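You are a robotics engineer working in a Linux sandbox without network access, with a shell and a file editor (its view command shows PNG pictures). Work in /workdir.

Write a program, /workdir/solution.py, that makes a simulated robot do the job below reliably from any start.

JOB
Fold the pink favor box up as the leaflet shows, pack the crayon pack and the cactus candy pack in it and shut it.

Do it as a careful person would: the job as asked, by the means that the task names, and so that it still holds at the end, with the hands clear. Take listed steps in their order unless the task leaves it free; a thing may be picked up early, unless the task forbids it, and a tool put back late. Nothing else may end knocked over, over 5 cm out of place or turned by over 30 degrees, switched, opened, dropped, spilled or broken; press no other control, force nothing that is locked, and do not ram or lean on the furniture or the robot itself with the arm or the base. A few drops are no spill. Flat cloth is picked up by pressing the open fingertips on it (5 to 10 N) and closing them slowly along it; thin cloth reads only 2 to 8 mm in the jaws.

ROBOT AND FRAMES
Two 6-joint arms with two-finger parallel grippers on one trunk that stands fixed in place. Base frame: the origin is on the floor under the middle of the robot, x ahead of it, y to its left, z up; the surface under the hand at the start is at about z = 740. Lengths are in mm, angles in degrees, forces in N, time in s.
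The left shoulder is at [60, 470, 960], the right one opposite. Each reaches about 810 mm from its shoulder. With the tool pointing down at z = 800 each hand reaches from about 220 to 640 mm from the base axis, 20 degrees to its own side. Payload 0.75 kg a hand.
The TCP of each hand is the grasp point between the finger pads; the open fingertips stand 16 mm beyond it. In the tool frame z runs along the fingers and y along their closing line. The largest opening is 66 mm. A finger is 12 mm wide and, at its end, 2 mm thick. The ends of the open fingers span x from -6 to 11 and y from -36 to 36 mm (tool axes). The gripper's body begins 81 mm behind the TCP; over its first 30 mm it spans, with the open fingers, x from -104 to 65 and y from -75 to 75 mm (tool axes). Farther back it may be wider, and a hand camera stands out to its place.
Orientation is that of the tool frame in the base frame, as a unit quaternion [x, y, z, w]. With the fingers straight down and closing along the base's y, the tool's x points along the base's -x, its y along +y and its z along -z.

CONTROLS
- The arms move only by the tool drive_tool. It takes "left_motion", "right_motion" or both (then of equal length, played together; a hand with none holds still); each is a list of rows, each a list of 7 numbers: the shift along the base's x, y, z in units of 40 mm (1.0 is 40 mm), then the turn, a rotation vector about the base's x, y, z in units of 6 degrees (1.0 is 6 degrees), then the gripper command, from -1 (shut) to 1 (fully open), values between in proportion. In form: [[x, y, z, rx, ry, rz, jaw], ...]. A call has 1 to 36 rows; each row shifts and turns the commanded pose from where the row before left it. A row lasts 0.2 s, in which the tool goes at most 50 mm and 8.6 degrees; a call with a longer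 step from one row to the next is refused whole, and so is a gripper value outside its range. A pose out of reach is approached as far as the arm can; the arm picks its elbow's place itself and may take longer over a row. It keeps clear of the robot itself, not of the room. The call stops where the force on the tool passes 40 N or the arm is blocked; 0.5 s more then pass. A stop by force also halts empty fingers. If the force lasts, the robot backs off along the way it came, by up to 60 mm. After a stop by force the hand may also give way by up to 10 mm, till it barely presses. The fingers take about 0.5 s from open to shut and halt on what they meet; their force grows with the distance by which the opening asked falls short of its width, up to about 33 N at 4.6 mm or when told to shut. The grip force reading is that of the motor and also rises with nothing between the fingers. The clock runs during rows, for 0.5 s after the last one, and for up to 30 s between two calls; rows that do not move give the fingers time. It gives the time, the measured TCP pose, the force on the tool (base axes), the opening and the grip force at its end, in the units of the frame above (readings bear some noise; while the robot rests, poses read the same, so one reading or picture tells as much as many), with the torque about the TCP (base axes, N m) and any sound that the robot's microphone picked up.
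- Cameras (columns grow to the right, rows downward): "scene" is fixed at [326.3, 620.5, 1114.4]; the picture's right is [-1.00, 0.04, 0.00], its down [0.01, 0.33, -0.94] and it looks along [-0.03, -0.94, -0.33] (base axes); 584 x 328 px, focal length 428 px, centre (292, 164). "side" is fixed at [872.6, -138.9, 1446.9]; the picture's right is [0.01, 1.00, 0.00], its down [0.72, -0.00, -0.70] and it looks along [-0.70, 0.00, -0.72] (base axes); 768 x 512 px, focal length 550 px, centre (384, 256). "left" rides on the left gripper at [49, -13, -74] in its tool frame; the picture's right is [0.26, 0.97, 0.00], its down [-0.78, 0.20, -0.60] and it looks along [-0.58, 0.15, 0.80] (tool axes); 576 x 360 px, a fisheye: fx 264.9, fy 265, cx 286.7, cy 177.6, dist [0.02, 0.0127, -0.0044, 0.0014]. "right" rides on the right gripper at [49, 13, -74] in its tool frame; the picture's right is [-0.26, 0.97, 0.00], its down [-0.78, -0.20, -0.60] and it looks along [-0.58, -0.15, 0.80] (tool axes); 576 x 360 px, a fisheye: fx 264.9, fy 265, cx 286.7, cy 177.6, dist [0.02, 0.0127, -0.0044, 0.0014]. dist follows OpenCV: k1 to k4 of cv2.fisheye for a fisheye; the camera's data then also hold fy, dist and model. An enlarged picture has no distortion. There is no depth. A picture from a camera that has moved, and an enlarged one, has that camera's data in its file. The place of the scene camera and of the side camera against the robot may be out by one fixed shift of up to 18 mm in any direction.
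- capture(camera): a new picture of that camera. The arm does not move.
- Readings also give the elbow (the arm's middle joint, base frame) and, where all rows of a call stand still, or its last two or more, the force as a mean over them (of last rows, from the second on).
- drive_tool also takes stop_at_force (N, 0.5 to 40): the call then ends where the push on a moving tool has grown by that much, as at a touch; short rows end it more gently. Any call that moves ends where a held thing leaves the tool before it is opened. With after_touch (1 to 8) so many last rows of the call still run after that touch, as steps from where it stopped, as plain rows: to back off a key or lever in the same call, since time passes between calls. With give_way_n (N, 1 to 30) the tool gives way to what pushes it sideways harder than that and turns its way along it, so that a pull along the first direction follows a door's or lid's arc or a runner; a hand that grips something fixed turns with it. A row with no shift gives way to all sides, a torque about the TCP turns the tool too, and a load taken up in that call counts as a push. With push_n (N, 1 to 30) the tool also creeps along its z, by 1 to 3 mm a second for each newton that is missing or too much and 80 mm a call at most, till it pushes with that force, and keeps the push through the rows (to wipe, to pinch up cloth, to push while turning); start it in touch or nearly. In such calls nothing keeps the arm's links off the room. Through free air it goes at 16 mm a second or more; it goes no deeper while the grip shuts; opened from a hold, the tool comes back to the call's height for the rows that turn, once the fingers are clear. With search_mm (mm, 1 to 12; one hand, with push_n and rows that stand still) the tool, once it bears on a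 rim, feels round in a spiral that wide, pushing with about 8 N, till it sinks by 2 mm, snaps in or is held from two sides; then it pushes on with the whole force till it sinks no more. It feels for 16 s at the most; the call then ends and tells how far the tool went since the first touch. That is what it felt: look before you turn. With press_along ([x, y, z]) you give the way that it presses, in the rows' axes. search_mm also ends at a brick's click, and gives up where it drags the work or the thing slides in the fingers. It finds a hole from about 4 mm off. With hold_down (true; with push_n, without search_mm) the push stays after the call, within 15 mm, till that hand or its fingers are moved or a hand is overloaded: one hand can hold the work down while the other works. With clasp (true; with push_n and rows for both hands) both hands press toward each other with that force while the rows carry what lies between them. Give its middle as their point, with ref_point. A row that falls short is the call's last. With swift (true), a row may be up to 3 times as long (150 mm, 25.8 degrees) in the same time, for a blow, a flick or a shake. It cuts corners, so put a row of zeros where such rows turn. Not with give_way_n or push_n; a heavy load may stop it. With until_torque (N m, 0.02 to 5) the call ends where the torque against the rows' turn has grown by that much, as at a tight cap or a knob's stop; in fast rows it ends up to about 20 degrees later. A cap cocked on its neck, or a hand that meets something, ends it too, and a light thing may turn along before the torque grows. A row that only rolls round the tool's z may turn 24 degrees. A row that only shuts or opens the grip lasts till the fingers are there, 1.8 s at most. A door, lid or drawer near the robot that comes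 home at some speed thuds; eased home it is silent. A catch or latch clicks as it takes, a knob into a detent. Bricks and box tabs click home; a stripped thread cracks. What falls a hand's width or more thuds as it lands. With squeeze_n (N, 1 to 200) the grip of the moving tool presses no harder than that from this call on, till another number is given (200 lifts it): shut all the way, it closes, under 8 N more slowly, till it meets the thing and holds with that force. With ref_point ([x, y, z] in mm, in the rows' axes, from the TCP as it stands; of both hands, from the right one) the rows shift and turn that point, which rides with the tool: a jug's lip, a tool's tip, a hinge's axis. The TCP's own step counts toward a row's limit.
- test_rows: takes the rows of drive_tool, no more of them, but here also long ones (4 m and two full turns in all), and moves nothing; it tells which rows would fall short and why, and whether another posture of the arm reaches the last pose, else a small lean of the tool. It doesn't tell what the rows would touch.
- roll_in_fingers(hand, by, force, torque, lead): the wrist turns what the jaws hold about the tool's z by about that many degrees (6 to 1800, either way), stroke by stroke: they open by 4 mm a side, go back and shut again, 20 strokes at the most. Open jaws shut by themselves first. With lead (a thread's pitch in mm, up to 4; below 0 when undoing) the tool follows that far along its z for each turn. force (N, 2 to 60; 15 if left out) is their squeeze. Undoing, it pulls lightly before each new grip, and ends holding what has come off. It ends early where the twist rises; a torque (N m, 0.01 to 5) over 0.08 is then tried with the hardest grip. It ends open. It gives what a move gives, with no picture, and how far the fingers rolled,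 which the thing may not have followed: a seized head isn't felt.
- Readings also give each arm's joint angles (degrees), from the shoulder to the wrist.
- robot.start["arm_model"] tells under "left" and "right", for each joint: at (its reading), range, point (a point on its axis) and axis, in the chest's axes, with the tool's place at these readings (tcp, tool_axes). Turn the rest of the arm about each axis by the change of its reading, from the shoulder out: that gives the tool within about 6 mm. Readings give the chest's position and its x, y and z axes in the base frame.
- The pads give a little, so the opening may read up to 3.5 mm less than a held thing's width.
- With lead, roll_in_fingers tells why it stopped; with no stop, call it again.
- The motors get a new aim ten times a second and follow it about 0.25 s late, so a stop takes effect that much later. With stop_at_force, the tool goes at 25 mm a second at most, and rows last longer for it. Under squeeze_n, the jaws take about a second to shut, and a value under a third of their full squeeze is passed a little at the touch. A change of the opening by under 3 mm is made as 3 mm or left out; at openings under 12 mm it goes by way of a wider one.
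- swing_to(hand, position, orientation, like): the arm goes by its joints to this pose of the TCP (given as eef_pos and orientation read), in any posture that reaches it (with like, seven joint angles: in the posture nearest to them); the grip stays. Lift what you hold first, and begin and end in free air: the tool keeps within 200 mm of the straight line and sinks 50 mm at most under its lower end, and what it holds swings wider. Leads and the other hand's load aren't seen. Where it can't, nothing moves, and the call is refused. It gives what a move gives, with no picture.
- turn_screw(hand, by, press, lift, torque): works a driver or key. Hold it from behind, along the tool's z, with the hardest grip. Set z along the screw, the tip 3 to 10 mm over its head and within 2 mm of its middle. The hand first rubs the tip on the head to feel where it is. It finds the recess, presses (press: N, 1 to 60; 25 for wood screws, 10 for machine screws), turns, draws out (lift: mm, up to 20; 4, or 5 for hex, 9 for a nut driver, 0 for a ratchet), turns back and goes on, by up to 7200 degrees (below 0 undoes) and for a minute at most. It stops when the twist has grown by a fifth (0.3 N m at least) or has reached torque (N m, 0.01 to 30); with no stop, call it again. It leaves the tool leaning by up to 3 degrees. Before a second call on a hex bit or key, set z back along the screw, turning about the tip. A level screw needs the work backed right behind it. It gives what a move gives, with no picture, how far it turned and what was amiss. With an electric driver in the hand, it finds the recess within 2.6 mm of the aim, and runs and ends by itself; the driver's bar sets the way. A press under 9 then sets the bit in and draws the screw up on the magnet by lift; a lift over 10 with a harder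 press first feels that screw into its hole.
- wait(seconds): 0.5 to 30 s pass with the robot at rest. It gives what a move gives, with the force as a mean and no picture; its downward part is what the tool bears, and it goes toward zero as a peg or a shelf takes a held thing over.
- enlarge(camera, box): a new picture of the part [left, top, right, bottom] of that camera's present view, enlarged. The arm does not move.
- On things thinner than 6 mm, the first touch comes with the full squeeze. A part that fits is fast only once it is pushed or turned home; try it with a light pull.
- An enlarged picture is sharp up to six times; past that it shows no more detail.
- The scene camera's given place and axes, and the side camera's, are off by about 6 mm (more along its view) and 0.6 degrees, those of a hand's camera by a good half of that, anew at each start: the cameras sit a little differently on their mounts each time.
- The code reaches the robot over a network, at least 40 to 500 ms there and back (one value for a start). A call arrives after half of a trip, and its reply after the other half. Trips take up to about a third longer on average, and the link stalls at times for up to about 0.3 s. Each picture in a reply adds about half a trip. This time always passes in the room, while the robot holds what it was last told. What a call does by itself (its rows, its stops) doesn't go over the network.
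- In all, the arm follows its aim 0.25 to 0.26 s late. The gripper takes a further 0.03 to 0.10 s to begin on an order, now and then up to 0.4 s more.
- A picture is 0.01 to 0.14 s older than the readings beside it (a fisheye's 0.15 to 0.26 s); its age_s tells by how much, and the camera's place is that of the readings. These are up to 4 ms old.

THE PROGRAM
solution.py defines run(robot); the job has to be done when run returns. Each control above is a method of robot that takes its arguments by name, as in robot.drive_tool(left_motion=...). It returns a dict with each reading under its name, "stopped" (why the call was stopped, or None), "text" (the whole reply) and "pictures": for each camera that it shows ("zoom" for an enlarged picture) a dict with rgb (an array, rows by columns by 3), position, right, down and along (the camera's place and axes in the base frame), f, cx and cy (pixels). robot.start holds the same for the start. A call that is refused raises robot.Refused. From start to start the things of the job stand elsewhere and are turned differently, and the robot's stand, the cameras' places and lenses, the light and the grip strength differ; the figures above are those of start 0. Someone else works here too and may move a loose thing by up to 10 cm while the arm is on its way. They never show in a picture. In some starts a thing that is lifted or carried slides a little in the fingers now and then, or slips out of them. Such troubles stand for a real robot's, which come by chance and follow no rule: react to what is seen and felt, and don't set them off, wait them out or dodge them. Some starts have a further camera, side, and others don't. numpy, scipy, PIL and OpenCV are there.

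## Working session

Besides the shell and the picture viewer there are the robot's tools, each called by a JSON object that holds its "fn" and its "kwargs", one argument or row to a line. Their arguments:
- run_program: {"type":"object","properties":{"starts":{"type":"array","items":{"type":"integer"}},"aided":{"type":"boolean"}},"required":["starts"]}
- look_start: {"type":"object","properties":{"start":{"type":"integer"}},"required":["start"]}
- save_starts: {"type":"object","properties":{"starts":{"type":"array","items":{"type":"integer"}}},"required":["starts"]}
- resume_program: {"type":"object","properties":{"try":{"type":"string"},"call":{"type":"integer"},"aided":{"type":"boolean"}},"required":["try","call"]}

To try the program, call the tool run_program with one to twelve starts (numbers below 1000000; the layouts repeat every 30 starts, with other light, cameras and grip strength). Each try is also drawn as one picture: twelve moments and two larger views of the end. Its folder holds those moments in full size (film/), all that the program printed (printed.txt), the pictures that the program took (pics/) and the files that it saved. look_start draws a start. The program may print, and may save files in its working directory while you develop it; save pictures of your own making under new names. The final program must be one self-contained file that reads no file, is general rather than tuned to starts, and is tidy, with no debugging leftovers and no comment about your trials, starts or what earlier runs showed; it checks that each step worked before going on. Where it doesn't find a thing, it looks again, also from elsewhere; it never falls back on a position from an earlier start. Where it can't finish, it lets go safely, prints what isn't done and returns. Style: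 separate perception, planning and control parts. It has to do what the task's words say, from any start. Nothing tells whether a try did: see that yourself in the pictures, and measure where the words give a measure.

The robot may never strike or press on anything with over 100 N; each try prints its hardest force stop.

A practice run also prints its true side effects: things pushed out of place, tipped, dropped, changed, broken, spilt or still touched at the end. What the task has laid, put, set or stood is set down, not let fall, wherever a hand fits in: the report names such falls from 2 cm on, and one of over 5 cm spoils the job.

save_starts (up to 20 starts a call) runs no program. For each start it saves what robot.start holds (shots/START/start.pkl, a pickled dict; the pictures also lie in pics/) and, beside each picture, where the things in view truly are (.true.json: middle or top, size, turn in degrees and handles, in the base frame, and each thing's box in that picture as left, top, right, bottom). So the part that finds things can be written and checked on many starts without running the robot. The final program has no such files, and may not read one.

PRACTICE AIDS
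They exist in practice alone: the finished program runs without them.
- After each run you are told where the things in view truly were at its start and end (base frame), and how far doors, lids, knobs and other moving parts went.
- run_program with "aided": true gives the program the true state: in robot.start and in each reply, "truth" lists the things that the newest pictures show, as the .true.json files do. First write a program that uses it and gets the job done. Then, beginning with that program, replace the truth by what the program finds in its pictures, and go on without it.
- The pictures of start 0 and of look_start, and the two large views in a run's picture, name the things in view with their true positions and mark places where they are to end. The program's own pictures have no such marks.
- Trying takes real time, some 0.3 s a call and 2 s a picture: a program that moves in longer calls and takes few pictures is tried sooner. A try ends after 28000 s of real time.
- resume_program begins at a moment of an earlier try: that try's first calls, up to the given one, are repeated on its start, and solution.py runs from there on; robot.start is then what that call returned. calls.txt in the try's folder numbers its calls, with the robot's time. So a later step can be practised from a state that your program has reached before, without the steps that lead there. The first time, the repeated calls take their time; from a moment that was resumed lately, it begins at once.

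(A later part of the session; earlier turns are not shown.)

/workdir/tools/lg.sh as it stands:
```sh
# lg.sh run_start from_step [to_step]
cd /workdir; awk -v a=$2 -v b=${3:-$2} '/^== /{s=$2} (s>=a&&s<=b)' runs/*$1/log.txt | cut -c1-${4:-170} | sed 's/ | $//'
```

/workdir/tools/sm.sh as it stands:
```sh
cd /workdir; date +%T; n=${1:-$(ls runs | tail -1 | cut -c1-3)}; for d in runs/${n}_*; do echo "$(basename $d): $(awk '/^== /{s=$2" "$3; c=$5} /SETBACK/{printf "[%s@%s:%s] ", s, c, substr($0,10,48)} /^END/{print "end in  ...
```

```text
truly, at the end (base frame, mm): pink favor box middle [370.0, -2.0, 741.0], turned -90.0 degrees; crayon pack middle [372.0, 28.0, 752.0], turned 179.0 degrees; pink favor box inside top [374.0, -2.0, 743.0], turned -90.0 degrees; cactus candy pack middle [371.0, -34.0, 753.0], turned -180.0 degrees; pink favor box right wall top middle [370.0, -87.0, 796.0], turned to 93.4 degrees (shut 90.0, open 0.0); pink favor box left wall top middle [370.0, 83.0, 796.0], turned to 92.1 degrees (shut 90.0, open 0.0); pink favor box right outer wall middle [370.0, -91.0, 769.0], turned to 89.5 degrees (shut 90.0, open 0.0); pink favor box left outer wall middle [370.0, 86.0, 769.0], turned to 89.5 degrees (shut 90.0, open 0.0); pink favor box right front ear middle [338.0, -87.0, 768.0], turned to 89.5 degrees (shut 90.0, open 0.0); pink favor box left front ear middle [338.0, 83.0, 768.0], turned to 89.5 degrees (shut 90.0, open 0.0); pink favor box right inner wall middle [370.0, -83.0, 769.0], turned to 85.9 degrees (shut 90.0, open 0.0); pink favor box left inner wall middle [370.0, 79.0, 769.0], turned to 87.2 degrees (shut 90.0, open 0.0); pink favor box right lid wing middle [370.0, -74.0, 775.0], turned to 103.3 degrees (shut 90.0, open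 0.0); pink favor box left lid wing middle [370.0, 70.0, 775.0], turned to 103.3 degrees (shut 90.0, open 0.0); pink favor box left back ear middle [401.0, 83.0, 767.0], turned to 89.5 degrees (shut 90.0, open 0.0); pink favor box right back ear middle [401.0, -87.0, 767.0], turned to 89.5 degrees (shut 90.0, open 0.0)
truly, parts that move: pink favor box left back ear turns from 90 (shut) to 0 (open) degrees: 0 at the start, 0 to 172 on the way, 89.5 at the end; pink favor box left wall top turns from 90 (shut) to 0 (open) degrees: 0 at the start, 0 to 98.1 on the way, 92.1 at the end; pink favor box left inner wall turns from 90 (shut) to 0 (open) degrees: 0 at the start, 0 to 111.1 on the way, 87.2 at the end; pink favor box left outer wall turns from 90 (shut) to 0 (open) degrees: -0 at the start, -0 to 90.5 on the way, 89.5 at the end; pink favor box left lid wing turns from 90 (shut) to 0 (open) degrees: 0 at the start, 0 to 172 on the way, 103.3 at the end; pink favor box back wall turns from 90 (shut) to 0 (open) degrees: -0 at the start, -0 to 95.9 on the way, 91.4 at the end; pink favor box right front ear turns from 90 (shut) to 0 (open) degrees: -0 at the start, -38.5 to 172 on the way, 89.5 at the end; pink favor box left front ear turns from 90 (shut) to 0 (open) degrees: -0 at the start, -38.5 to 172 on the way, 89.5 at the end

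start 34: the program ran to its end; ended at 634 s after 361 calls; force stops 0; side effects: none; picture: runs/067_start34/film.png
truly, at the start (base frame, mm): pink favor box middle [334.0, -37.0, 741.0], turned -116.0 degrees; crayon pack middle [536.0, 320.0, 749.0], turned -110.0 degrees; pink favor box inside top [337.0, -38.0, 743.0], turned -116.0 degrees; cactus candy pack middle [477.0, -335.0, 750.0], turned 61.0 degrees; pink favor box right back ear middle [361.0, -171.0, 741.0], turned to 0.0 degrees (shut 90.0, open 0.0); pink favor box left front ear middle [306.0, 98.0, 741.0], turned to -0.0 degrees (shut 90.0, open 0.0); pink favor box right lid wing middle [443.0, -197.0, 741.0], turned to 0.0 degrees (shut 90.0, open 0.0); pink favor box right wall top middle [270.0, -169.0, 741.0], turned to 0.0 degrees (shut 90.0, open 0.0); pink favor box right outer wall middle [283.0, -141.0, 741.0], turned to -0.0 degrees (shut 90.0, open 0.0); pink favor box right inner wall middle [257.0, -196.0, 741.0], turned to 0.0 degrees (shut 90.0, open 0.0); pink favor box front wall middle [258.0, -1.0, 741.0], turned to 0.0 degrees (shut 90.0, open 0.0); pink favor box left outer wall middle [384.0, 68.0, 741.0], turned to -0.0 degrees (shut 90.0, open 0.0); pink favor box left wall top middle [397.0, 96.0, 741.0], turned to 0.0 degrees (shut 90.0, open 0.0); pink favor box back wall middle [409.0, -73.0, 741.0], turned to -0.0 degrees (shut 90.0, open 0.0); pink favor box left inner wall middle [410.0, 123.0, 741.0], turned to 0.0 degrees (shut 90.0, open 0.0); pink favor box lid middle [484.0, -109.0, 741.0], turned to -0.0 degrees (shut 90.0, open 0.0)
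truly, at the end (base frame, mm): pink favor box middle [391.0, -7.0, 741.0], turned -88.0 degrees; crayon pack middle [392.0, 28.0, 752.0], turned -178.0 degrees; pink favor box inside top [395.0, -6.0, 743.0], turned -88.0 degrees; cactus candy pack middle [391.0, -33.0, 753.0], turned 2.0 degrees; pink favor box right wall top middle [393.0, -92.0, 796.0], turned to 93.6 degrees (shut 90.0, open 0.0); pink favor box left wall top middle [388.0, 79.0, 796.0], turned to 92.4 degrees (shut 90.0, open 0.0); pink favor box right outer wall middle [393.0, -95.0, 769.0], turned to 89.5 degrees (shut 90.0, open 0.0); pink favor box right front ear middle [361.0, -93.0, 768.0], turned to 89.5 degrees (shut 90.0, open 0.0); pink favor box left outer wall middle [388.0, 82.0, 769.0], turned to 89.5 degrees (shut 90.0, open 0.0); pink favor box right inner wall middle [393.0, -88.0, 769.0], turned to 85.7 degrees (shut 90.0, open 0.0); pink favor box right lid wing middle [393.0, -79.0, 775.0], turned to 103.3 degrees (shut 90.0, open 0.0); pink favor box left inner wall middle [388.0, 75.0, 769.0], turned to 86.8 degrees (shut 90.0, open 0.0); pink favor box left front ear middle [356.0, 78.0, 768.0], turned to 89.5 degrees (shut 90.0, open 0.0); pink favor box right back ear middle [424.0, -91.0, 767.0], turned to 89.5 degrees (shut 90.0, open 0.0); pink favor box left back ear middle [419.0, 79.0, 767.0], turned to 89.5 degrees (shut 90.0, open 0.0); pink favor box left lid wing middle [389.0, 66.0, 775.0], turned to 103.3 degrees (shut 90.0, open 0.0)
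truly, parts that move: pink favor box right back ear turns from 90 (shut) to 0 (open) degrees: 0 at the start, 0 to 172 on the way, 89.5 at the end; pink favor box left front ear turns from 90 (shut) to 0 (open) degrees: -0 at the start, -26.4 to 172 on the way, 89.5 at the end; pink favor box right lid wing turns from 90 (shut) to 0 (open) degrees: 0 at the start, 0 to 172 on the way, 103.3 at the end; pink favor box right wall top turns from 90 (shut) to 0 (open) degrees: 0 at the start, 0 to 98.6 on the way, 93.6 at the end; pink favor box right outer wall turns from 90 (shut) to 0 (open) degrees: -0 at the start, -0 to 90.8 on the way, 89.5 at the end; pink favor box right inner wall turns from 90 (shut) to 0 (open) degrees: 0 at the start, 0 to 109.9 on the way, 85.7 at the end; pink favor box front wall turns from 90 (shut) to 0 (open) degrees: 0 at the start, 0 to 145.9 on the way, 89.2 at the end; pink favor box left outer wall turns from 90 (shut) to 0 (open) degrees: -0 at the start, -0 to 90.5 on the way, 89.5 at the end

start 35: the program ran to its end; ended at 693 s after 437 calls; force stops 0; side effects: none; picture: runs/067_start35/film.png
truly, at the start (base frame, mm): pink favor box middle [315.0, -23.0, 741.0], turned -70.0 degrees; crayon pack middle [329.0, 336.0, 749.0], turned 74.0 degrees; pink favor box inside top [319.0, -21.0, 743.0], turned -70.0 degrees; cactus candy pack middle [297.0, -321.0, 750.0], turned 70.0 degrees; pink favor box right inner wall middle [376.0, -189.0, 741.0], turned to 0.0 degrees (shut 90.0, open 0.0); pink favor box right wall top middle [366.0, -161.0, 741.0], turned to 0.0 degrees (shut 90.0, open 0.0); pink favor box left back ear middle [355.0, 109.0, 741.0], turned to 0.0 degrees (shut 90.0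, open 0.0); pink favor box right outer wall middle [355.0, -132.0, 741.0], turned to -0.0 degrees (shut 90.0, open 0.0); pink favor box left wall top middle [265.0, 115.0, 741.0], turned to 0.0 degrees (shut 90.0, open 0.0); pink favor box left inner wall middle [254.0, 144.0, 741.0], turned to 0.0 degrees (shut 90.0, open 0.0); pink favor box right back ear middle [430.0, -97.0, 741.0], turned to 0.0 degrees (shut 90.0, open 0.0); pink favor box left outer wall middle [275.0, 86.0, 741.0], turned to -0.0 degrees (shut 90.0, open 0.0); pink favor box left lid wing middle [439.0, 126.0, 741.0], turned to 0.0 degrees (shut 90.0, open 0.0); pink favor box right front ear middle [275.0, -154.0, 741.0], turned to -0.0 degrees (shut 90.0, open 0.0); pink favor box right lid wing middle [506.0, -56.0, 741.0], turned to 0.0 degrees (shut 90.0, open 0.0); pink favor box left front ear middle [200.0, 52.0, 741.0], turned to -0.0 degrees (shut 90.0, open 0.0)
truly, at the end (base frame, mm): pink favor box middle [381.0, -6.0, 741.0], turned -88.0 degrees; crayon pack middle [382.0, 27.0, 752.0], turned 2.0 degrees; pink favor box inside top [385.0, -6.0, 743.0], turned -88.0 degrees; cactus candy pack middle [381.0, -34.0, 753.0], turned -178.0 degrees; pink favor box right wall top middle [384.0, -91.0, 796.0], turned to 92.8 degrees (shut 90.0, open 0.0); pink favor box left wall top middle [377.0, 79.0, 796.0], turned to 91.5 degrees (shut 90.0, open 0.0); pink favor box right outer wall middle [384.0, -95.0, 769.0], turned to 89.5 degrees (shut 90.0, open 0.0); pink favor box right front ear middle [352.0, -92.0, 768.0], turned to 89.5 degrees (shut 90.0, open 0.0); pink favor box left outer wall middle [377.0, 82.0, 769.0], turned to 89.5 degrees (shut 90.0, open 0.0); pink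 favor box right inner wall middle [383.0, -87.0, 769.0], turned to 86.4 degrees (shut 90.0, open 0.0); pink favor box right lid wing middle [383.0, -78.0, 775.0], turned to 103.3 degrees (shut 90.0, open 0.0); pink favor box left inner wall middle [378.0, 75.0, 769.0], turned to 87.7 degrees (shut 90.0, open 0.0); pink favor box left front ear middle [345.0, 78.0, 768.0], turned to 89.5 degrees (shut 90.0, open 0.0); pink favor box right back ear middle [415.0, -90.0, 767.0], turned to 89.5 degrees (shut 90.0, open 0.0); pink favor box left back ear middle [409.0, 80.0, 767.0], turned to 89.5 degrees (shut 90.0, open 0.0); pink favor box left lid wing middle [378.0, 66.0, 775.0], turned to 103.3 degrees (shut 90.0, open 0.0)
truly, parts that move: pink favor box right inner wall turns from 90 (shut) to 0 (open) degrees: 0 at the start, 0 to 105.1 on the way, 86.4 at the end; pink favor box right wall top turns from 90 (shut) to 0 (open) degrees: 0 at the start, 0 to 98.6 on the way, 92.8 at the end; pink favor box left back ear turns from 90 (shut) to 0 (open) degrees: 0 at the start, 0 to 172 on the way, 89.5 at the end; pink favor box right outer wall turns from 90 (shut) to 0 (open) degrees: -0 at the start, -0 to 90.7 on the way, 89.5 at the end; pink favor box left wall top turns from 90 (shut) to 0 (open) degrees: 0 at the start, 0 to 98.1 on the way, 91.5 at the end; pink favor box left inner wall turns from 90 (shut) to 0 (open) degrees: 0 at the start, 0 to 110.1 on the way, 87.7 at the end; pink favor box right back ear turns from 90 (shut) to 0 (open) degrees: 0 at the start, 0 to 172 on the way, 89.5 at the end; pink favor box left outer wall turns from 90 (shut) to 0 (open) degrees: -0 at the start, -0 to 90.5 on the way, 89.5 at the end
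12 fold_wings the wing was not caught

start 36: the program ran to its end; ended at 596 s after 377 calls; force stops 0; side effects: none; picture: runs/067_start36/film.png
truly, at the start (base frame, mm): pink favor box middle [281.0, -145.0, 741.0], turned -76.0 degrees; crayon pack middle [309.0, 192.0, 749.0], turned 128.0 degrees; pink favor box inside top [285.0, -144.0, 743.0], turned -76.0 degrees; cactus candy pack middle [394.0, -356.0, 750.0], turned -167.0 degrees; pink favor box right inner wall middle [323.0, -317.0, 741.0], turned to 0.0 degrees (shut 90.0, open 0.0); pink favor box right wall top middle [316.0, -288.0, 741.0], turned to 0.0 degrees (shut 90.0, open 0.0); pink favor box right outer wall middle [309.0, -258.0, 741.0], turned to -0.0 degrees (shut 90.0, open 0.0); pink favor box right front ear middle [227.0, -271.0, 741.0], turned to -0.0 degrees (shut 90.0, open 0.0); pink favor box right back ear middle [388.0, -232.0, 741.0], turned to 0.0 degrees (shut 90.0, open 0.0); pink favor box left wall top middle [246.0, -2.0, 741.0], turned to 0.0 degrees (shut 90.0, open 0.0); pink favor box left outer wall middle [254.0, -32.0, 741.0], turned to -0.0 degrees (shut 90.0, open 0.0); pink favor box left back ear middle [335.0, -19.0, 741.0], turned to 0.0 degrees (shut 90.0, open 0.0); pink favor box left inner wall middle [239.0, 27.0, 741.0], turned to 0.0 degrees (shut 90.0, open 0.0); pink favor box front wall middle [200.0, -165.0, 741.0], turned to 0.0 degrees (shut 90.0, open 0.0); pink favor box right lid wing middle [467.0, -199.0, 741.0], turned to 0.0 degrees (shut 90.0, open 0.0); pink favor box back wall middle [363.0, -125.0, 741.0], turned to -0.0 degrees (shut 90.0, open 0.0)
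truly, at the end (base frame, mm): pink favor box middle [382.0, -9.0, 741.0], turned -80.0 degrees; crayon pack middle [382.0, 23.0, 752.0], turned -169.0 degrees; pink favor box inside top [386.0, -8.0, 743.0], turned -80.0 degrees; cactus candy pack middle [388.0, -41.0, 753.0], turned 10.0 degrees; pink favor box right wall top middle [397.0, -92.0, 796.0], turned to 93.6 degrees (shut 90.0, open 0.0); pink favor box left wall top middle [367.0, 75.0, 796.0], turned to 92.5 degrees (shut 90.0, open 0.0); pink favor box right outer wall middle [398.0, -96.0, 769.0], turned to 89.5 degrees (shut 90.0, open 0.0); pink favor box left outer wall middle [366.0, 78.0, 769.0], turned to 89.5 degrees (shut 90.0, open 0.0); pink favor box left back ear middle [397.0, 81.0, 767.0], turned to 89.5 degrees (shut 90.0, open 0.0); pink favor box right inner wall middle [396.0, -89.0, 769.0], turned to 85.6 degrees (shut 90.0, open 0.0); pink favor box left inner wall middle [367.0, 71.0, 769.0], turned to 86.7 degrees (shut 90.0, open 0.0); pink favor box right lid wing middle [395.0, -80.0, 775.0], turned to 103.3 degrees (shut 90.0, open 0.0); pink favor box left lid wing middle [369.0, 63.0, 775.0], turned to 103.3 degrees (shut 90.0, open 0.0); pink favor box left front ear middle [335.0, 69.0, 768.0], turned to 89.5 degrees (shut 90.0, open 0.0); pink favor box lid middle [382.0, -9.0, 794.0], turned to 91.2 degrees (shut 90.0, open 0.0); pink favor box front wall middle [326.0, -19.0, 769.0], turned to 89.3 degrees (shut 90.0, open 0.0)
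truly, parts that move: pink favor box right inner wall turns from 90 (shut) to 0 (open) degrees: 0 at the start, 0 to 110.1 on the way, 85.6 at the end; pink favor box right wall top turns from 90 (shut) to 0 (open) degrees: 0 at the start, 0 to 98.5 on the way, 93.6 at the end; pink favor box right outer wall turns from 90 (shut) to 0 (open) degrees: -0 at the start, -0.1 to 90.8 on the way, 89.5 at the end; pink favor box right front ear turns from 90 (shut) to 0 (open) degrees: -0 at the start, -32.3 to 172 on the way, 89.5 at the end; pink favor box right back ear turns from 90 (shut) to 0 (open) degrees: 0 at the start, 0 to 172 on the way, 89.5 at the end; pink favor box left wall top turns from 90 (shut) to 0 (open) degrees: 0 at the start, 0 to 98 on the way, 92.5 at the end; pink favor box left outer wall turns from 90 (shut) to 0 (open) degrees: -0 at the start, -0 to 90.5 on the way, 89.5 at the end; pink favor box left back ear turns from 90 (shut) to 0 (open) degrees: 0 at the start, 0 to 172 on the way, 89.5 at the end

start 38: the program ran to its end; ended at 750 s after 392 calls; force stops 0; side effects: none; picture: runs/067_start38/film.png
truly, at the start (base frame, mm): pink favor box middle [369.0, 68.0, 741.0], turned -102.0 degrees; crayon pack middle [511.0, 283.0, 749.0], turned 101.0 degrees; pink favor box inside top [373.0, 67.0, 743.0], turned -102.0 degrees; cactus candy pack middle [537.0, -167.0, 750.0], turned 69.0 degrees; pink favor box left outer wall middle [392.0, 182.0, 741.0], turned to -0.0 degrees (shut 90.0, open 0.0); pink favor box left wall top middle [399.0, 212.0, 741.0], turned to 0.0 degrees (shut 90.0, open 0.0); pink favor box left inner wall middle [405.0, 242.0, 741.0], turned to 0.0 degrees (shut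 90.0, open 0.0); pink favor box left front ear middle [310.0, 193.0, 741.0], turned to -0.0 degrees (shut 90.0, open 0.0); pink favor box right inner wall middle [333.0, -105.0, 741.0], turned to 0.0 degrees (shut 90.0, open 0.0); pink favor box right wall top middle [339.0, -76.0, 741.0], turned to 0.0 degrees (shut 90.0, open 0.0); pink favor box right outer wall middle [345.0, -45.0, 741.0], turned to -0.0 degrees (shut 90.0, open 0.0); pink favor box left back ear middle [472.0, 159.0, 741.0], turned to 0.0 degrees (shut 90.0, open 0.0); pink favor box right back ear middle [427.0, -56.0, 741.0], turned to 0.0 degrees (shut 90.0, open 0.0); pink favor box right front ear middle [265.0, -22.0, 741.0], turned to -0.0 degrees (shut 90.0, open 0.0); pink favor box front wall middle [287.0, 85.0, 741.0], turned to 0.0 degrees (shut 90.0, open 0.0); pink favor box back wall middle [451.0, 51.0, 741.0], turned to -0.0 degrees (shut 90.0, open 0.0)
truly, at the end (base frame, mm): pink favor box middle [384.0, -11.0, 741.0], turned -88.0 degrees; crayon pack middle [385.0, 23.0, 752.0], turned 2.0 degrees; pink favor box inside top [388.0, -10.0, 743.0], turned -88.0 degrees; cactus candy pack middle [385.0, -38.0, 753.0], turned 2.0 degrees; pink favor box right wall top middle [387.0, -96.0, 796.0], turned to 93.6 degrees (shut 90.0, open 0.0); pink favor box left wall top middle [380.0, 75.0, 796.0], turned to 91.7 degrees (shut 90.0, open 0.0); pink favor box right outer wall middle [387.0, -99.0, 769.0], turned to 89.5 degrees (shut 90.0, open 0.0); pink favor box right front ear middle [355.0, -97.0, 768.0], turned to 89.5 degrees (shut 90.0, open 0.0); pink favor box right inner wall middle [387.0, -92.0, 769.0], turned to 85.6 degrees (shut 90.0, open 0.0); pink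 favor box left outer wall middle [380.0, 78.0, 769.0], turned to 89.5 degrees (shut 90.0, open 0.0); pink favor box right lid wing middle [386.0, -83.0, 775.0], turned to 103.3 degrees (shut 90.0, open 0.0); pink favor box left inner wall middle [381.0, 71.0, 769.0], turned to 87.6 degrees (shut 90.0, open 0.0); pink favor box right back ear middle [418.0, -95.0, 767.0], turned to 89.5 degrees (shut 90.0, open 0.0); pink favor box left front ear middle [348.0, 73.0, 768.0], turned to 89.5 degrees (shut 90.0, open 0.0); pink favor box left back ear middle [412.0, 76.0, 767.0], turned to 89.5 degrees (shut 90.0, open 0.0); pink favor box left lid wing middle [381.0, 62.0, 775.0], turned to 103.3 degrees (shut 90.0, open 0.0)
truly, parts that move: pink favor box left outer wall turns from 90 (shut) to 0 (open) degrees: -0 at the start, -0 to 90.5 on the way, 89.5 at the end; pink favor box left wall top turns from 90 (shut) to 0 (open) degrees: 0 at the start, 0 to 98 on the way, 91.7 at the end; pink favor box left inner wall turns from 90 (shut) to 0 (open) degrees: 0 at the start, 0 to 110.9 on the way, 87.6 at the end; pink favor box left front ear turns from 90 (shut) to 0 (open) degrees: -0 at the start, -40 to 172 on the way, 89.5 at the end; pink favor box right inner wall turns from 90 (shut) to 0 (open) degrees: 0 at the start, 0 to 110 on the way, 85.6 at the end; pink favor box right wall top turns from 90 (shut) to 0 (open) degrees: 0 at the start, 0 to 98.1 on the way, 93.6 at the end; pink favor box right outer wall turns from 90 (shut) to 0 (open) degrees: -0 at the start, -0 to 90.8 on the way, 89.5 at the end; pink favor box left back ear turns from 90 (shut) to 0 (open) degrees: 0 at the start, 0 to 172 on the way, 89.5 at the end

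start 39: the program ran to its end; ended at 657 s after 389 calls; force stops 0; side effects: none; picture: runs/067_start39/film.png
truly, at the start (base frame, mm): pink favor box middle [350.0, -109.0, 741.0], turned -88.0 degrees; crayon pack middle [504.0, 360.0, 749.0], turned 153.0 degrees; pink favor box inside top [354.0, -109.0, 743.0], turned -88.0 degrees; cactus candy pack middle [386.0, -478.0, 750.0], turned 114.0 degrees; pink favor box left inner wall middle [345.0, 68.0, 741.0], turned to 0.0 degrees (shut 90.0, open 0.0); pink favor box left wall top middle [346.0, 38.0, 741.0], turned to 0.0 degrees (shut 90.0, open 0.0); pink favor box left outer wall middle [347.0, 7.0, 741.0], turned to -0.0 degrees (shut 90.0, open 0.0); pink favor box left front ear middle [264.0, -2.0, 741.0], turned to -0.0 degrees (shut 90.0, open 0.0); pink favor box left back ear middle [429.0, 3.0, 741.0], turned to 0.0 degrees (shut 90.0, open 0.0); pink favor box left lid wing middle [515.0, -7.0, 741.0], turned to 0.0 degrees (shut 90.0, open 0.0); pink favor box front wall middle [267.0, -112.0, 741.0], turned to 0.0 degrees (shut 90.0, open 0.0); pink favor box back wall middle [434.0, -106.0, 741.0], turned to -0.0 degrees (shut 90.0, open 0.0); pink favor box right wall top middle [355.0, -256.0, 741.0], turned to 0.0 degrees (shut 90.0, open 0.0); pink favor box right inner wall middle [356.0, -286.0, 741.0], turned to 0.0 degrees (shut 90.0, open 0.0); pink favor box right outer wall middle [354.0, -225.0, 741.0], turned to -0.0 degrees (shut 90.0, open 0.0); pink favor box right front ear middle [271.0, -221.0, 741.0], turned to -0.0 degrees (shut 90.0, open 0.0)
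truly, at the end (base frame, mm): pink favor box middle [379.0, -7.0, 741.0], turned -87.0 degrees; crayon pack middle [378.0, 30.0, 752.0], turned -178.0 degrees; pink favor box inside top [383.0, -6.0, 743.0], turned -87.0 degrees; pink favor box right wall top middle [384.0, -92.0, 796.0], turned to 93.5 degrees (shut 90.0, open 0.0); pink favor box left wall top middle [374.0, 79.0, 796.0], turned to 91.9 degrees (shut 90.0, open 0.0); pink favor box right outer wall middle [385.0, -95.0, 769.0], turned to 89.5 degrees (shut 90.0, open 0.0); pink favor box right front ear middle [352.0, -93.0, 768.0], turned to 89.5 degrees (shut 90.0, open 0.0); pink favor box left outer wall middle [374.0, 82.0, 769.0], turned to 89.5 degrees (shut 90.0, open 0.0); pink favor box right inner wall middle [384.0, -88.0, 769.0], turned to 85.7 degrees (shut 90.0, open 0.0); pink favor box right lid wing middle [384.0, -79.0, 775.0], turned to 103.3 degrees (shut 90.0, open 0.0); pink favor box left inner wall middle [375.0, 75.0, 769.0], turned to 87.3 degrees (shut 90.0, open 0.0); pink favor box left front ear middle [342.0, 77.0, 768.0], turned to 89.5 degrees (shut 90.0, open 0.0); pink favor box left back ear middle [406.0, 80.0, 767.0], turned to 89.5 degrees (shut 90.0, open 0.0); pink favor box left lid wing middle [375.0, 66.0, 775.0], turned to 103.3 degrees (shut 90.0, open 0.0); pink favor box lid middle [380.0, -6.0, 794.0], turned to 91.2 degrees (shut 90.0, open 0.0); pink favor box tuck flap middle [326.0, -10.0, 768.0], turned to 88.3 degrees (shut 90.0, open 0.0)
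truly, parts that move: pink favor box left inner wall turns from 90 (shut) to 0 (open) degrees: 0 at the start, 0 to 109.8 on the way, 87.3 at the end; pink favor box left wall top turns from 90 (shut) to 0 (open) degrees: 0 at the start, 0 to 98.1 on the way, 91.9 at the end; pink favor box left outer wall turns from 90 (shut) to 0 (open) degrees: -0 at the start, -0 to 90.5 on the way, 89.5 at the end; pink favor box left front ear turns from 90 (shut) to 0 (open) degrees: -0 at the start, -29 to 172 on the way, 89.5 at the end; pink favor box left back ear turns from 90 (shut) to 0 (open) degrees: 0 at the start, 0 to 172 on the way, 89.5 at the end; pink favor box left lid wing turns from 90 (shut) to 0 (open) degrees: 0 at the start, 0 to 172 on the way, 103.3 at the end; pink favor box front wall turns from 90 (shut) to 0 (open) degrees: 0 at the start, 0 to 147.2 on the way, 89.3 at the end; pink favor box back wall turns from 90 (shut) to 0 (open) degrees: -0 at the start, -0 to 96.1 on the way, 91.2 at the end

start 42: the program ran to its end; ended at 759 s after 391 calls; force stops 0; side effects: none; picture: runs/067_start42/film.png
truly, at the start (base frame, mm): pink favor box middle [289.0, -124.0, 741.0], turned -95.0 degrees; crayon pack middle [339.0, 176.0, 749.0], turned 153.0 degrees; pink favor box inside top [293.0, -125.0, 743.0], turned -95.0 degrees; cactus candy pack middle [393.0, -337.0, 750.0], turned -49.0 degrees; pink favor box left inner wall middle [303.0, 52.0, 741.0], turned to 0.0 degrees (shut 90.0, open 0.0); pink favor box left wall top middle [300.0, 22.0, 741.0], turned to 0.0 degrees (shut 90.0, open 0.0); pink favor box left back ear middle [380.0, -22.0, 741.0], turned to 0.0 degrees (shut 90.0, open 0.0);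 pink favor box left outer wall middle [298.0, -9.0, 741.0], turned to -0.0 degrees (shut 90.0, open 0.0); pink favor box left lid wing middle [464.0, -41.0, 741.0], turned to 0.0 degrees (shut 90.0, open 0.0); pink favor box left front ear middle [215.0, -8.0, 741.0], turned to -0.0 degrees (shut 90.0, open 0.0); pink favor box right inner wall middle [275.0, -301.0, 741.0], turned to 0.0 degrees (shut 90.0, open 0.0); pink favor box right back ear middle [362.0, -240.0, 741.0], turned to 0.0 degrees (shut 90.0, open 0.0); pink favor box right wall top middle [277.0, -271.0, 741.0], turned to 0.0 degrees (shut 90.0, open 0.0); pink favor box back wall middle [373.0, -131.0, 741.0], turned to -0.0 degrees (shut 90.0, open 0.0); pink favor box right outer wall middle [279.0, -240.0, 741.0], turned to -0.0 degrees (shut 90.0, open 0.0); pink favor box right lid wing middle [448.0, -235.0, 741.0], turned to 0.0 degrees (shut 90.0, open 0.0)
truly, at the end (base frame, mm): pink favor box middle [381.0, -3.0, 741.0], turned -88.0 degrees; crayon pack middle [379.0, 32.0, 752.0], turned -179.0 degrees; pink favor box inside top [385.0, -3.0, 743.0], turned -88.0 degrees; cactus candy pack middle [381.0, -33.0, 753.0], turned 2.0 degrees; pink favor box right wall top middle [384.0, -88.0, 796.0], turned to 93.1 degrees (shut 90.0, open 0.0); pink favor box left wall top middle [379.0, 82.0, 796.0], turned to 92.2 degrees (shut 90.0, open 0.0); pink favor box right outer wall middle [384.0, -92.0, 769.0], turned to 89.5 degrees (shut 90.0, open 0.0); pink favor box right front ear middle [352.0, -89.0, 768.0], turned to 89.5 degrees (shut 90.0, open 0.0); pink favor box right inner wall middle [384.0, -84.0, 769.0], turned to 86.2 degrees (shut 90.0, open 0.0); pink favor box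 left outer wall middle [379.0, 85.0, 769.0], turned to 89.5 degrees (shut 90.0, open 0.0); pink favor box right lid wing middle [384.0, -75.0, 775.0], turned to 103.3 degrees (shut 90.0, open 0.0); pink favor box right back ear middle [415.0, -87.0, 767.0], turned to 89.5 degrees (shut 90.0, open 0.0); pink favor box left front ear middle [347.0, 81.0, 768.0], turned to 89.5 degrees (shut 90.0, open 0.0); pink favor box left inner wall middle [379.0, 78.0, 769.0], turned to 87.0 degrees (shut 90.0, open 0.0); pink favor box left back ear middle [410.0, 83.0, 767.0], turned to 89.5 degrees (shut 90.0, open 0.0); pink favor box left lid wing middle [379.0, 69.0, 775.0], turned to 103.3 degrees (shut 90.0, open 0.0)
truly, parts that move: pink favor box left inner wall turns from 90 (shut) to 0 (open) degrees: 0 at the start, 0 to 110 on the way, 87 at the end; pink favor box left wall top turns from 90 (shut) to 0 (open) degrees: 0 at the start, 0 to 97.9 on the way, 92.2 at the end; pink favor box left back ear turns from 90 (shut) to 0 (open) degrees: 0 at the start, 0 to 172 on the way, 89.5 at the end; pink favor box left outer wall turns from 90 (shut) to 0 (open) degrees: -0 at the start, -0 to 90.6 on the way, 89.5 at the end; pink favor box left lid wing turns from 90 (shut) to 0 (open) degrees: 0 at the start, 0 to 172 on the way, 103.3 at the end; pink favor box left front ear turns from 90 (shut) to 0 (open) degrees: -0 at the start, -18.2 to 172 on the way, 89.5 at the end; pink favor box right inner wall turns from 90 (shut) to 0 (open) degrees: 0 at the start, 0 to 108.8 on the way, 86.2 at the end; pink favor box right back ear turns from 90 (shut) to 0 (open) degrees: 0 at the start, 0 to 172 on the way, 89.5 at the end

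start 43: the program ran to its end; ended at 692 s after 388 calls; force stops 0; side effects: none; picture: runs/067_start43/film.png
truly, at the start (base frame, mm): pink favor box middle [367.0, -9.0, 741.0], turned -90.0 degrees; crayon pack middle [596.0, 360.0, 749.0], turned -68.0 degrees; pink favor box inside top [371.0, -8.0, 743.0], turned -90.0 degrees; cactus candy pack middle [294.0, -302.0, 750.0], turned -113.0 degrees; pink favor box left wall top middle [366.0, 138.0, 741.0], turned to 0.0 degrees (shut 90.0, open 0.0); pink favor box left inner wall middle [366.0, 169.0, 741.0], turned to 0.0 degrees (shut 90.0, open 0.0); pink favor box left outer wall middle [367.0, 107.0, 741.0], turned to -0.0 degrees (shut 90.0, open 0.0); pink favor box left front ear middle [284.0, 101.0, 741.0], turned to -0.0 degrees (shut 90.0, open 0.0); pink favor box right inner wall middle [368.0, -186.0, 741.0], turned to 0.0 degrees (shut 90.0, open 0.0); pink favor box right wall top middle [368.0, -155.0, 741.0], turned to 0.0 degrees (shut 90.0, open 0.0); pink favor box right outer wall middle [368.0, -125.0, 741.0], turned to -0.0 degrees (shut 90.0, open 0.0); pink favor box right back ear middle [451.0, -118.0, 741.0], turned to 0.0 degrees (shut 90.0, open 0.0); pink favor box right front ear middle [285.0, -119.0, 741.0], turned to -0.0 degrees (shut 90.0, open 0.0); pink favor box left back ear middle [449.0, 102.0, 741.0], turned to 0.0 degrees (shut 90.0, open 0.0); pink favor box front wall middle [284.0, -9.0, 741.0], turned to 0.0 degrees (shut 90.0, open 0.0); pink favor box right lid wing middle [536.0, -105.0, 741.0], turned to 0.0 degrees (shut 90.0, open 0.0)
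truly, at the end (base frame, mm): pink favor box middle [385.0, -12.0, 741.0], turned -82.0 degrees; crayon pack middle [379.0, 20.0, 752.0], turned -172.0 degrees; pink favor box inside top [389.0, -11.0, 743.0], turned -82.0 degrees; cactus candy pack middle [390.0, -42.0, 753.0], turned -172.0 degrees; pink favor box right wall top middle [397.0, -96.0, 796.0], turned to 93.4 degrees (shut 90.0, open 0.0); pink favor box left wall top middle [372.0, 73.0, 796.0], turned to 92.4 degrees (shut 90.0, open 0.0); pink favor box right front ear middle [365.0, -101.0, 768.0], turned to 89.5 degrees (shut 90.0, open 0.0); pink favor box right outer wall middle [397.0, -99.0, 769.0], turned to 89.5 degrees (shut 90.0, open 0.0); pink favor box left outer wall middle [372.0, 76.0, 769.0], turned to 89.5 degrees (shut 90.0, open 0.0); pink favor box left back ear middle [403.0, 77.0, 767.0], turned to 89.5 degrees (shut 90.0, open 0.0); pink favor box right inner wall middle [396.0, -92.0, 769.0], turned to 85.9 degrees (shut 90.0, open 0.0); pink favor box left inner wall middle [373.0, 69.0, 769.0], turned to 86.8 degrees (shut 90.0, open 0.0); pink favor box right lid wing middle [395.0, -83.0, 775.0], turned to 103.3 degrees (shut 90.0, open 0.0); pink favor box left lid wing middle [374.0, 60.0, 775.0], turned to 103.3 degrees (shut 90.0, open 0.0); pink favor box left front ear middle [341.0, 68.0, 768.0], turned to 89.5 degrees (shut 90.0, open 0.0); pink favor box right back ear middle [428.0, -92.0, 767.0], turned to 89.5 degrees (shut 90.0, open 0.0)
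truly, parts that move: pink favor box left wall top turns from 90 (shut) to 0 (open) degrees: 0 at the start, 0 to 98.1 on the way, 92.4 at the end; pink favor box left inner wall turns from 90 (shut) to 0 (open) degrees: 0 at the start, 0 to 110.6 on the way, 86.8 at the end; pink favor box left outer wall turns from 90 (shut) to 0 (open) degrees: -0 at the start, -0 to 90.5 on the way, 89.5 at the end; pink favor box left front ear turns from 90 (shut) to 0 (open) degrees: -0 at the start, -31.6 to 172 on the way, 89.5 at the end; pink favor box right inner wall turns from 90 (shut) to 0 (open) degrees: 0 at the start, 0 to 109.9 on the way, 85.9 at the end; pink favor box right wall top turns from 90 (shut) to 0 (open) degrees: 0 at the start, 0 to 98.7 on the way, 93.4 at the end; pink favor box right outer wall turns from 90 (shut) to 0 (open) degrees: -0 at the start, -0 to 90.9 on the way, 89.5 at the end; pink favor box right back ear turns from 90 (shut) to 0 (open) degrees: 0 at the start, 0 to 172 on the way, 89.5 at the end

start 45: the program ran to its end; ended at 765 s after 441 calls; force stops 0; side effects: none; picture: runs/067_start45/film.png
truly, at the start (base frame, mm): pink favor box middle [387.0, 31.0, 741.0], turned -64.0 degrees; crayon pack middle [362.0, 348.0, 749.0], turned 52.0 degrees; pink favor box inside top [391.0, 33.0, 743.0], turned -64.0 degrees; cactus candy pack middle [468.0, -226.0, 750.0], turned 151.0 degrees; pink favor box left outer wall middle [337.0, 135.0, 741.0], turned to -0.0 degrees (shut 90.0, open 0.0); pink favor box left wall top middle [324.0, 163.0, 741.0], turned to 0.0 degrees (shut 90.0, open 0.0); pink favor box left inner wall middle [311.0, 191.0, 741.0], turned to 0.0 degrees (shut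 90.0, open 0.0); pink favor box left front ear middle [265.0, 94.0, 741.0], turned to -0.0 degrees (shut 90.0, open 0.0); pink favor box left back ear middle [414.0, 165.0, 741.0], turned to 0.0 degrees (shut 90.0, open 0.0); pink favor box front wall middle [312.0, -5.0, 741.0], turned to 0.0 degrees (shut 90.0, open 0.0); pink favor box back wall middle [463.0, 67.0, 741.0], turned to -0.0 degrees (shut 90.0, open 0.0); pink favor box left lid wing middle [496.0, 191.0, 741.0], turned to 0.0 degrees (shut 90.0, open 0.0); pink favor box right front ear middle [360.0, -104.0, 741.0], turned to -0.0 degrees (shut 90.0, open 0.0); pink favor box lid middle [537.0, 103.0, 741.0], turned to -0.0 degrees (shut 90.0, open 0.0); pink favor box right outer wall middle [437.0, -74.0, 741.0], turned to -0.0 degrees (shut 90.0, open 0.0); pink favor box right back ear middle [509.0, -32.0, 741.0], turned to 0.0 degrees (shut 90.0, open 0.0)
truly, at the end (base frame, mm): pink favor box middle [367.0, -2.0, 741.0], turned -88.0 degrees; crayon pack middle [367.0, 28.0, 752.0], turned 3.0 degrees; pink favor box inside top [371.0, -2.0, 743.0], turned -88.0 degrees; cactus candy pack middle [368.0, -35.0, 753.0], turned -178.0 degrees; pink favor box right wall top middle [370.0, -87.0, 796.0], turned to 92.9 degrees (shut 90.0, open 0.0); pink favor box left wall top middle [363.0, 83.0, 796.0], turned to 92.2 degrees (shut 90.0, open 0.0); pink favor box right outer wall middle [370.0, -91.0, 769.0], turned to 89.5 degrees (shut 90.0, open 0.0); pink favor box left outer wall middle [363.0, 86.0, 769.0], turned to 89.5 degrees (shut 90.0, open 0.0); pink favor box right front ear middle [338.0, -89.0, 768.0], turned to 89.5 degrees (shut 90.0, open 0.0); pink favor box right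 inner wall middle [370.0, -84.0, 769.0], turned to 86.4 degrees (shut 90.0, open 0.0); pink favor box left front ear middle [331.0, 81.0, 768.0], turned to 89.5 degrees (shut 90.0, open 0.0); pink favor box right lid wing middle [370.0, -75.0, 775.0], turned to 103.3 degrees (shut 90.0, open 0.0); pink favor box left inner wall middle [363.0, 79.0, 769.0], turned to 87.1 degrees (shut 90.0, open 0.0); pink favor box right back ear middle [401.0, -86.0, 767.0], turned to 89.5 degrees (shut 90.0, open 0.0); pink favor box left back ear middle [394.0, 84.0, 767.0], turned to 89.5 degrees (shut 90.0, open 0.0); pink favor box left lid wing middle [364.0, 70.0, 775.0], turned to 103.3 degrees (shut 90.0, open 0.0)
truly, parts that move: pink favor box left outer wall turns from 90 (shut) to 0 (open) degrees: -0 at the start, -0 to 90.6 on the way, 89.5 at the end; pink favor box left wall top turns from 90 (shut) to 0 (open) degrees: 0 at the start, 0 to 98 on the way, 92.2 at the end; pink favor box left inner wall turns from 90 (shut) to 0 (open) degrees: 0 at the start, 0 to 101.8 on the way, 87.1 at the end; pink favor box left front ear turns from 90 (shut) to 0 (open) degrees: -0 at the start, -17.5 to 172 on the way, 89.5 at the end; pink favor box left back ear turns from 90 (shut) to 0 (open) degrees: 0 at the start, 0 to 172 on the way, 89.5 at the end; pink favor box front wall turns from 90 (shut) to 0 (open) degrees: 0 at the start, 0 to 142.6 on the way, 89.2 at the end; pink favor box back wall turns from 90 (shut) to 0 (open) degrees: -0 at the start, -0 to 97.8 on the way, 91.2 at the end; pink favor box left lid wing turns from 90 (shut) to 0 (open) degrees: 0 at the start, 0 to 172 on the way, 103.3 at the end
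12 fold_wings the wing was not caught

start 47: the program ran to its end; ended at 417 s after 218 calls; force stops 1, the hardest at 40 N; side effects: none; picture: runs/067_start47/film.png
truly, at the start (base frame, mm): pink favor box middle [339.0, -15.0, 741.0], turned -123.0 degrees; crayon pack middle [413.0, 227.0, 749.0], turned 138.0 degrees; pink favor box inside top [343.0, -18.0, 743.0], turned -123.0 degrees; cactus candy pack middle [372.0, -355.0, 750.0], turned -174.0 degrees; pink favor box left wall top middle [419.0, 108.0, 741.0], turned to 0.0 degrees (shut 90.0, open 0.0); pink favor box left inner wall middle [435.0, 133.0, 741.0], turned to 0.0 degrees (shut 90.0, open 0.0); pink favor box left outer wall middle [402.0, 82.0, 741.0], turned to -0.0 degrees (shut 90.0, open 0.0); pink favor box left front ear middle [329.0, 122.0, 741.0], turned to -0.0 degrees (shut 90.0, open 0.0); pink favor box left back ear middle [468.0, 32.0, 741.0], turned to 0.0 degrees (shut 90.0, open 0.0); pink favor box front wall middle [269.0, 30.0, 741.0], turned to 0.0 degrees (shut 90.0, open 0.0); pink favor box back wall middle [410.0, -61.0, 741.0], turned to -0.0 degrees (shut 90.0, open 0.0); pink favor box left lid wing middle [533.0, -25.0, 741.0], turned to 0.0 degrees (shut 90.0, open 0.0); pink favor box right back ear middle [349.0, -152.0, 741.0], turned to 0.0 degrees (shut 90.0, open 0.0); pink favor box right wall top middle [260.0, -139.0, 741.0], turned to 0.0 degrees (shut 90.0, open 0.0); pink favor box right outer wall middle [276.0, -113.0, 741.0], turned to -0.0 degrees (shut 90.0, open 0.0); pink favor box right inner wall middle [243.0, -164.0, 741.0], turned to 0.0 degrees (shut 90.0, open 0.0)
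truly, at the end (base frame, mm): pink favor box middle [355.0, -1.0, 782.0], turned -113.0 degrees; crayon pack middle [495.0, 381.0, 749.0], turned -150.0 degrees; pink favor box inside top [358.0, -2.0, 780.0], turned -113.0 degrees; cactus candy pack middle [497.0, -389.0, 750.0], turned 149.0 degrees; pink favor box left inner wall middle [424.0, 162.0, 783.0], turned to -0.0 degrees (shut 90.0, open 0.0); pink favor box left wall top middle [412.0, 134.0, 783.0], turned to 0.1 degrees (shut 90.0, open 0.0); pink favor box right inner wall middle [285.0, -164.0, 782.0], turned to -0.0 degrees (shut 90.0, open 0.0); pink favor box left front ear middle [383.0, 78.0, 831.0], turned to 91.8 degrees (shut 90.0, open 0.0); pink favor box right wall top middle [297.0, -136.0, 782.0], turned to 0.1 degrees (shut 90.0, open 0.0); pink favor box left outer wall middle [400.0, 106.0, 782.0], turned to 0.3 degrees (shut 90.0, open 0.0); pink favor box right front ear middle [318.0, -77.0, 831.0], turned to 91.7 degrees (shut 90.0, open 0.0); pink favor box right outer wall middle [309.0, -108.0, 782.0], turned to -0.0 degrees (shut 90.0, open 0.0); pink favor box right back ear middle [384.0, -100.0, 766.0], turned to 103.4 degrees (shut 90.0, open 0.0); pink favor box right lid wing middle [456.0, -148.0, 747.0], turned to 16.3 degrees (shut 90.0, open 0.0); pink favor box front wall middle [332.0, 9.0, 845.0], turned to 78.0 degrees (shut 90.0, open 0.0); pink favor box left back ear middle [448.0, 51.0, 767.0], turned to 90.6 degrees (shut 90.0, open 0.0)
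truly, parts that move: pink favor box left wall top turns from 90 (shut) to 0 (open) degrees: 0 at the start, 0 to 0.1 on the way, 0.1 at the end; pink favor box left inner wall turns from 90 (shut) to 0 (open) degrees: 0 at the start, 0 to 0 on the way, -0 at the end; pink favor box left outer wall turns from 90 (shut) to 0 (open) degrees: -0 at the start, -0 to 2.9 on the way, 0.3 at the end; pink favor box left front ear turns from 90 (shut) to 0 (open) degrees: -0 at the start, -15.8 to 172 on the way, 91.8 at the end; pink favor box left back ear turns from 90 (shut) to 0 (open) degrees: 0 at the start, 0 to 172 on the way, 90.6 at the end; pink favor box front wall turns from 90 (shut) to 0 (open) degrees: 0 at the start, 0 to 142.1 on the way, 78 at the end; pink favor box back wall turns from 90 (shut) to 0 (open) degrees: -0 at the start, -0 to 96.2 on the way, 59 at the end; pink favor box left lid wing turns from 90 (shut) to 0 (open) degrees: 0 at the start, 0 to 0.1 on the way, 0.1 at the end
8 lock_side stopped in row 7 (left hand): the force on the tool passed i
Gave up, as the box does not look as it should. Not done: roll the left wall in and lock it; roll the right wall in and lock it; pack the crayons; pack the candy; fold the lid's wings in; shut the lid.
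```

```bash
cd /workdir; cp -r src tmp/src067; bash tools/sm.sh; bash tools/lg.sh 067_start47 7 8 150 | head -48
```

```text
01:02:32
067_start18: [12 fold_wings@304: the wing was not caught] end in 13 shut_lid t=737 real=1428
067_start34: end in 13 shut_lid t=633 real=1173
067_start35: [12 fold_wings@317: the wing was not caught] end in 13 shut_lid t=692 real=1350
067_start36: end in 13 shut_lid t=596 real=1176
067_start37: [12 fold_wings@318: the wing was not caught] end in 13 shut_lid t=703 real=1349
067_start38: end in 13 shut_lid t=748 real=1371
067_start39: end in 13 shut_lid t=656 real=1283
067_start42: end in 13 shut_lid t=757 real=1415
067_start43: end in 13 shut_lid t=691 real=1289
067_start45: [12 fold_wings@321: the wing was not caught] end in 13 shut_lid t=764 real=1457
067_start46: end in 13 shut_lid t=790 real=1457
067_start47: [8 lock_side@178: stopped in row 7 (left hand): the force on the ] end in 8 lock_side t=417 real=698
== 7 fold_ears call 157 t=290 real=520
#158 fold_ears+13 l -22,191,116 e-1,2,1 r 2,190,115 e0,0,0
#159 fold_ears+14 l -10,43,90 e0,1,0 r -89,130,76 e0,2,-1
  LOOK162 1331/0.98 d 1,0,0 1,0,0 box 4,1,0 lfe=95~6(92) lbe=90~12(91)
#163 fold_ears+14 l -10,41,90 e0,-1,0 r -88,127,77 e1,-1,0
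#164 hold_floor+2 l -21,14,11 e1,2,1
#165 hold_floor+3 l -21,12,2 e1,0,-2 F9,-10,16
#166 fold_ears+17 r -54,57,24 e0,3,0 | F=76 rfe=144
#167 fold_ears+19 r -56,55,24 e-4,1,0 | F=81 rfe=172
#168 fold_ears+22 r -51,127,93 e0,2,-1 | rfe=92
#169 fold_ears+25 r 83,129,34 e0,0,0 | box=373,-3,-3
  LOOK172 619/0.98 d 0,-2,0 -3,3,0 box 3,1,0 lbe=92~2(91) rfe=91~12(92)
#173 fold_ears+25 r 84,130,35 e0,0,1
#174 fold_ears+26 r 71,28,42 e0,0,1 | B=22 rbe=172
#175 fold_ears+27 r 27,93,101 e-1,0,-2 | B=32 rbe=92
  LOOK178 797/0.98 d 0,0,0 0,0,0 box 3,1,0 rfe=91~12(92) rbe=89~12(92)
== 8 lock_side call 178 t=333 real=584
#179 grip_back_w+9 r 101,152,56 e-1,-1,1
  LOOK182 734/0.99 d 0,0,0 -1,0,0 box 4,0,0 rfe=91~12(92) rbe=86~11(92)
#183 grip_back_w+9 r 103,152,55 e1,-2,0
#184 grip_back_w+10 r 29,86,44 e5,1,4 | B=91
  !! {'stopped': 'stopped in row 7 (left hand): the force on the tool passed its limit at 40 N (the readings are from after the stop); the commanded p
#185 grip_back_w+13 l -24,11,3 e0,0,0 r 48,63,34 e0,0,0 w5.8 | L=0 rbe=172 rw=14 box=369,-4,-5
  SETBACK stopped in row 7 (left hand): the force on the tool passed its limit at 40 N (the readings
#186 withdraw+8 l -22,9,5 e2,-3,2 | F=78
#188 withdraw+9 l -16,186,125 e3,-3,10
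#189 withdraw+8 r 48,65,34 e0,2,0 | B=59 rbe=137 rw=16 box=362,4,-11
#190 withdraw+9 r 0,190,124 e1,0,9 | rbe=103 box=355,-1,-23 tilt=45
  LOOK193 368/0.20 d 0,0,0 0,0,0 box 21,-2,20 F=81~52(78) B=33~18(59) L=-0~12(-0) T=0~16(0) lfe=95~13(92) lbe=92~93(91) lo=0~32(0) lw=0~12(0) rfe=91~7
#194 withdraw+8 l -20,190,112 e-1,0,-3
#195 withdraw+9 l -20,190,117 e-1,1,2
#196 withdraw+8 r 4,186,128 e5,-5,13
#197 withdraw+9 r -1,189,117 e0,-1,2
  LOOK200 320/0.19 d 0,0,0 0,0,0 box 21,-2,20 F=81~52(78) B=33~18(59) L=-0~12(-0) T=0~12(0) lfe=95~13(92) lbe=92~40(91) lo=0~32(0) lw=0~12(0) rfe=91~9
#201 withdraw+8 l -20,189,115 e-1,0,0
#202 withdraw+9 l -19,188,116 e0,-1,1
#203 withdraw+8 r -2,191,114 e-1,0,-1
#204 withdraw+9 r -1,190,117 e0,0,2
  LOOK207 460/0.28 d 0,0,0 0,0,0 box 21,-2,20 F=81~72(78) B=33~26(59) L=-0~24(-0) T=0~12(0) lfe=95~19(92) lbe=92~73(91) lo=0~71(0) lw=0~150(0) rfe=91~
#208 withdraw+8 l -20,189,113 e-1,-1,-2
#209 withdraw+9 l -19,189,116 e0,0,1
#210 withdraw+8 r -2,190,115 e-1,0,0
#211 withdraw+9 r -1,191,116 e0,0,1
  LOOK214 438/0.27 d 0,0,0 0,0,0 box 21,-2,20 F=81~72(78) B=33~18(59) L=-0~12(-0) T=0~16(0) lfe=95~13(92) lbe=92~83(91) lo=0~61(0) lw=0~150(0) rfe=91~
#215 withdraw+8 l -20,189,113 e-1,0,-2
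#216 withdraw+9 l -20,191,115 e-1,1,0
#217 withdraw+8 r -3,189,114 e-2,-1,-1
#218 withdraw+9 r -1,191,116 e0,0,1
```

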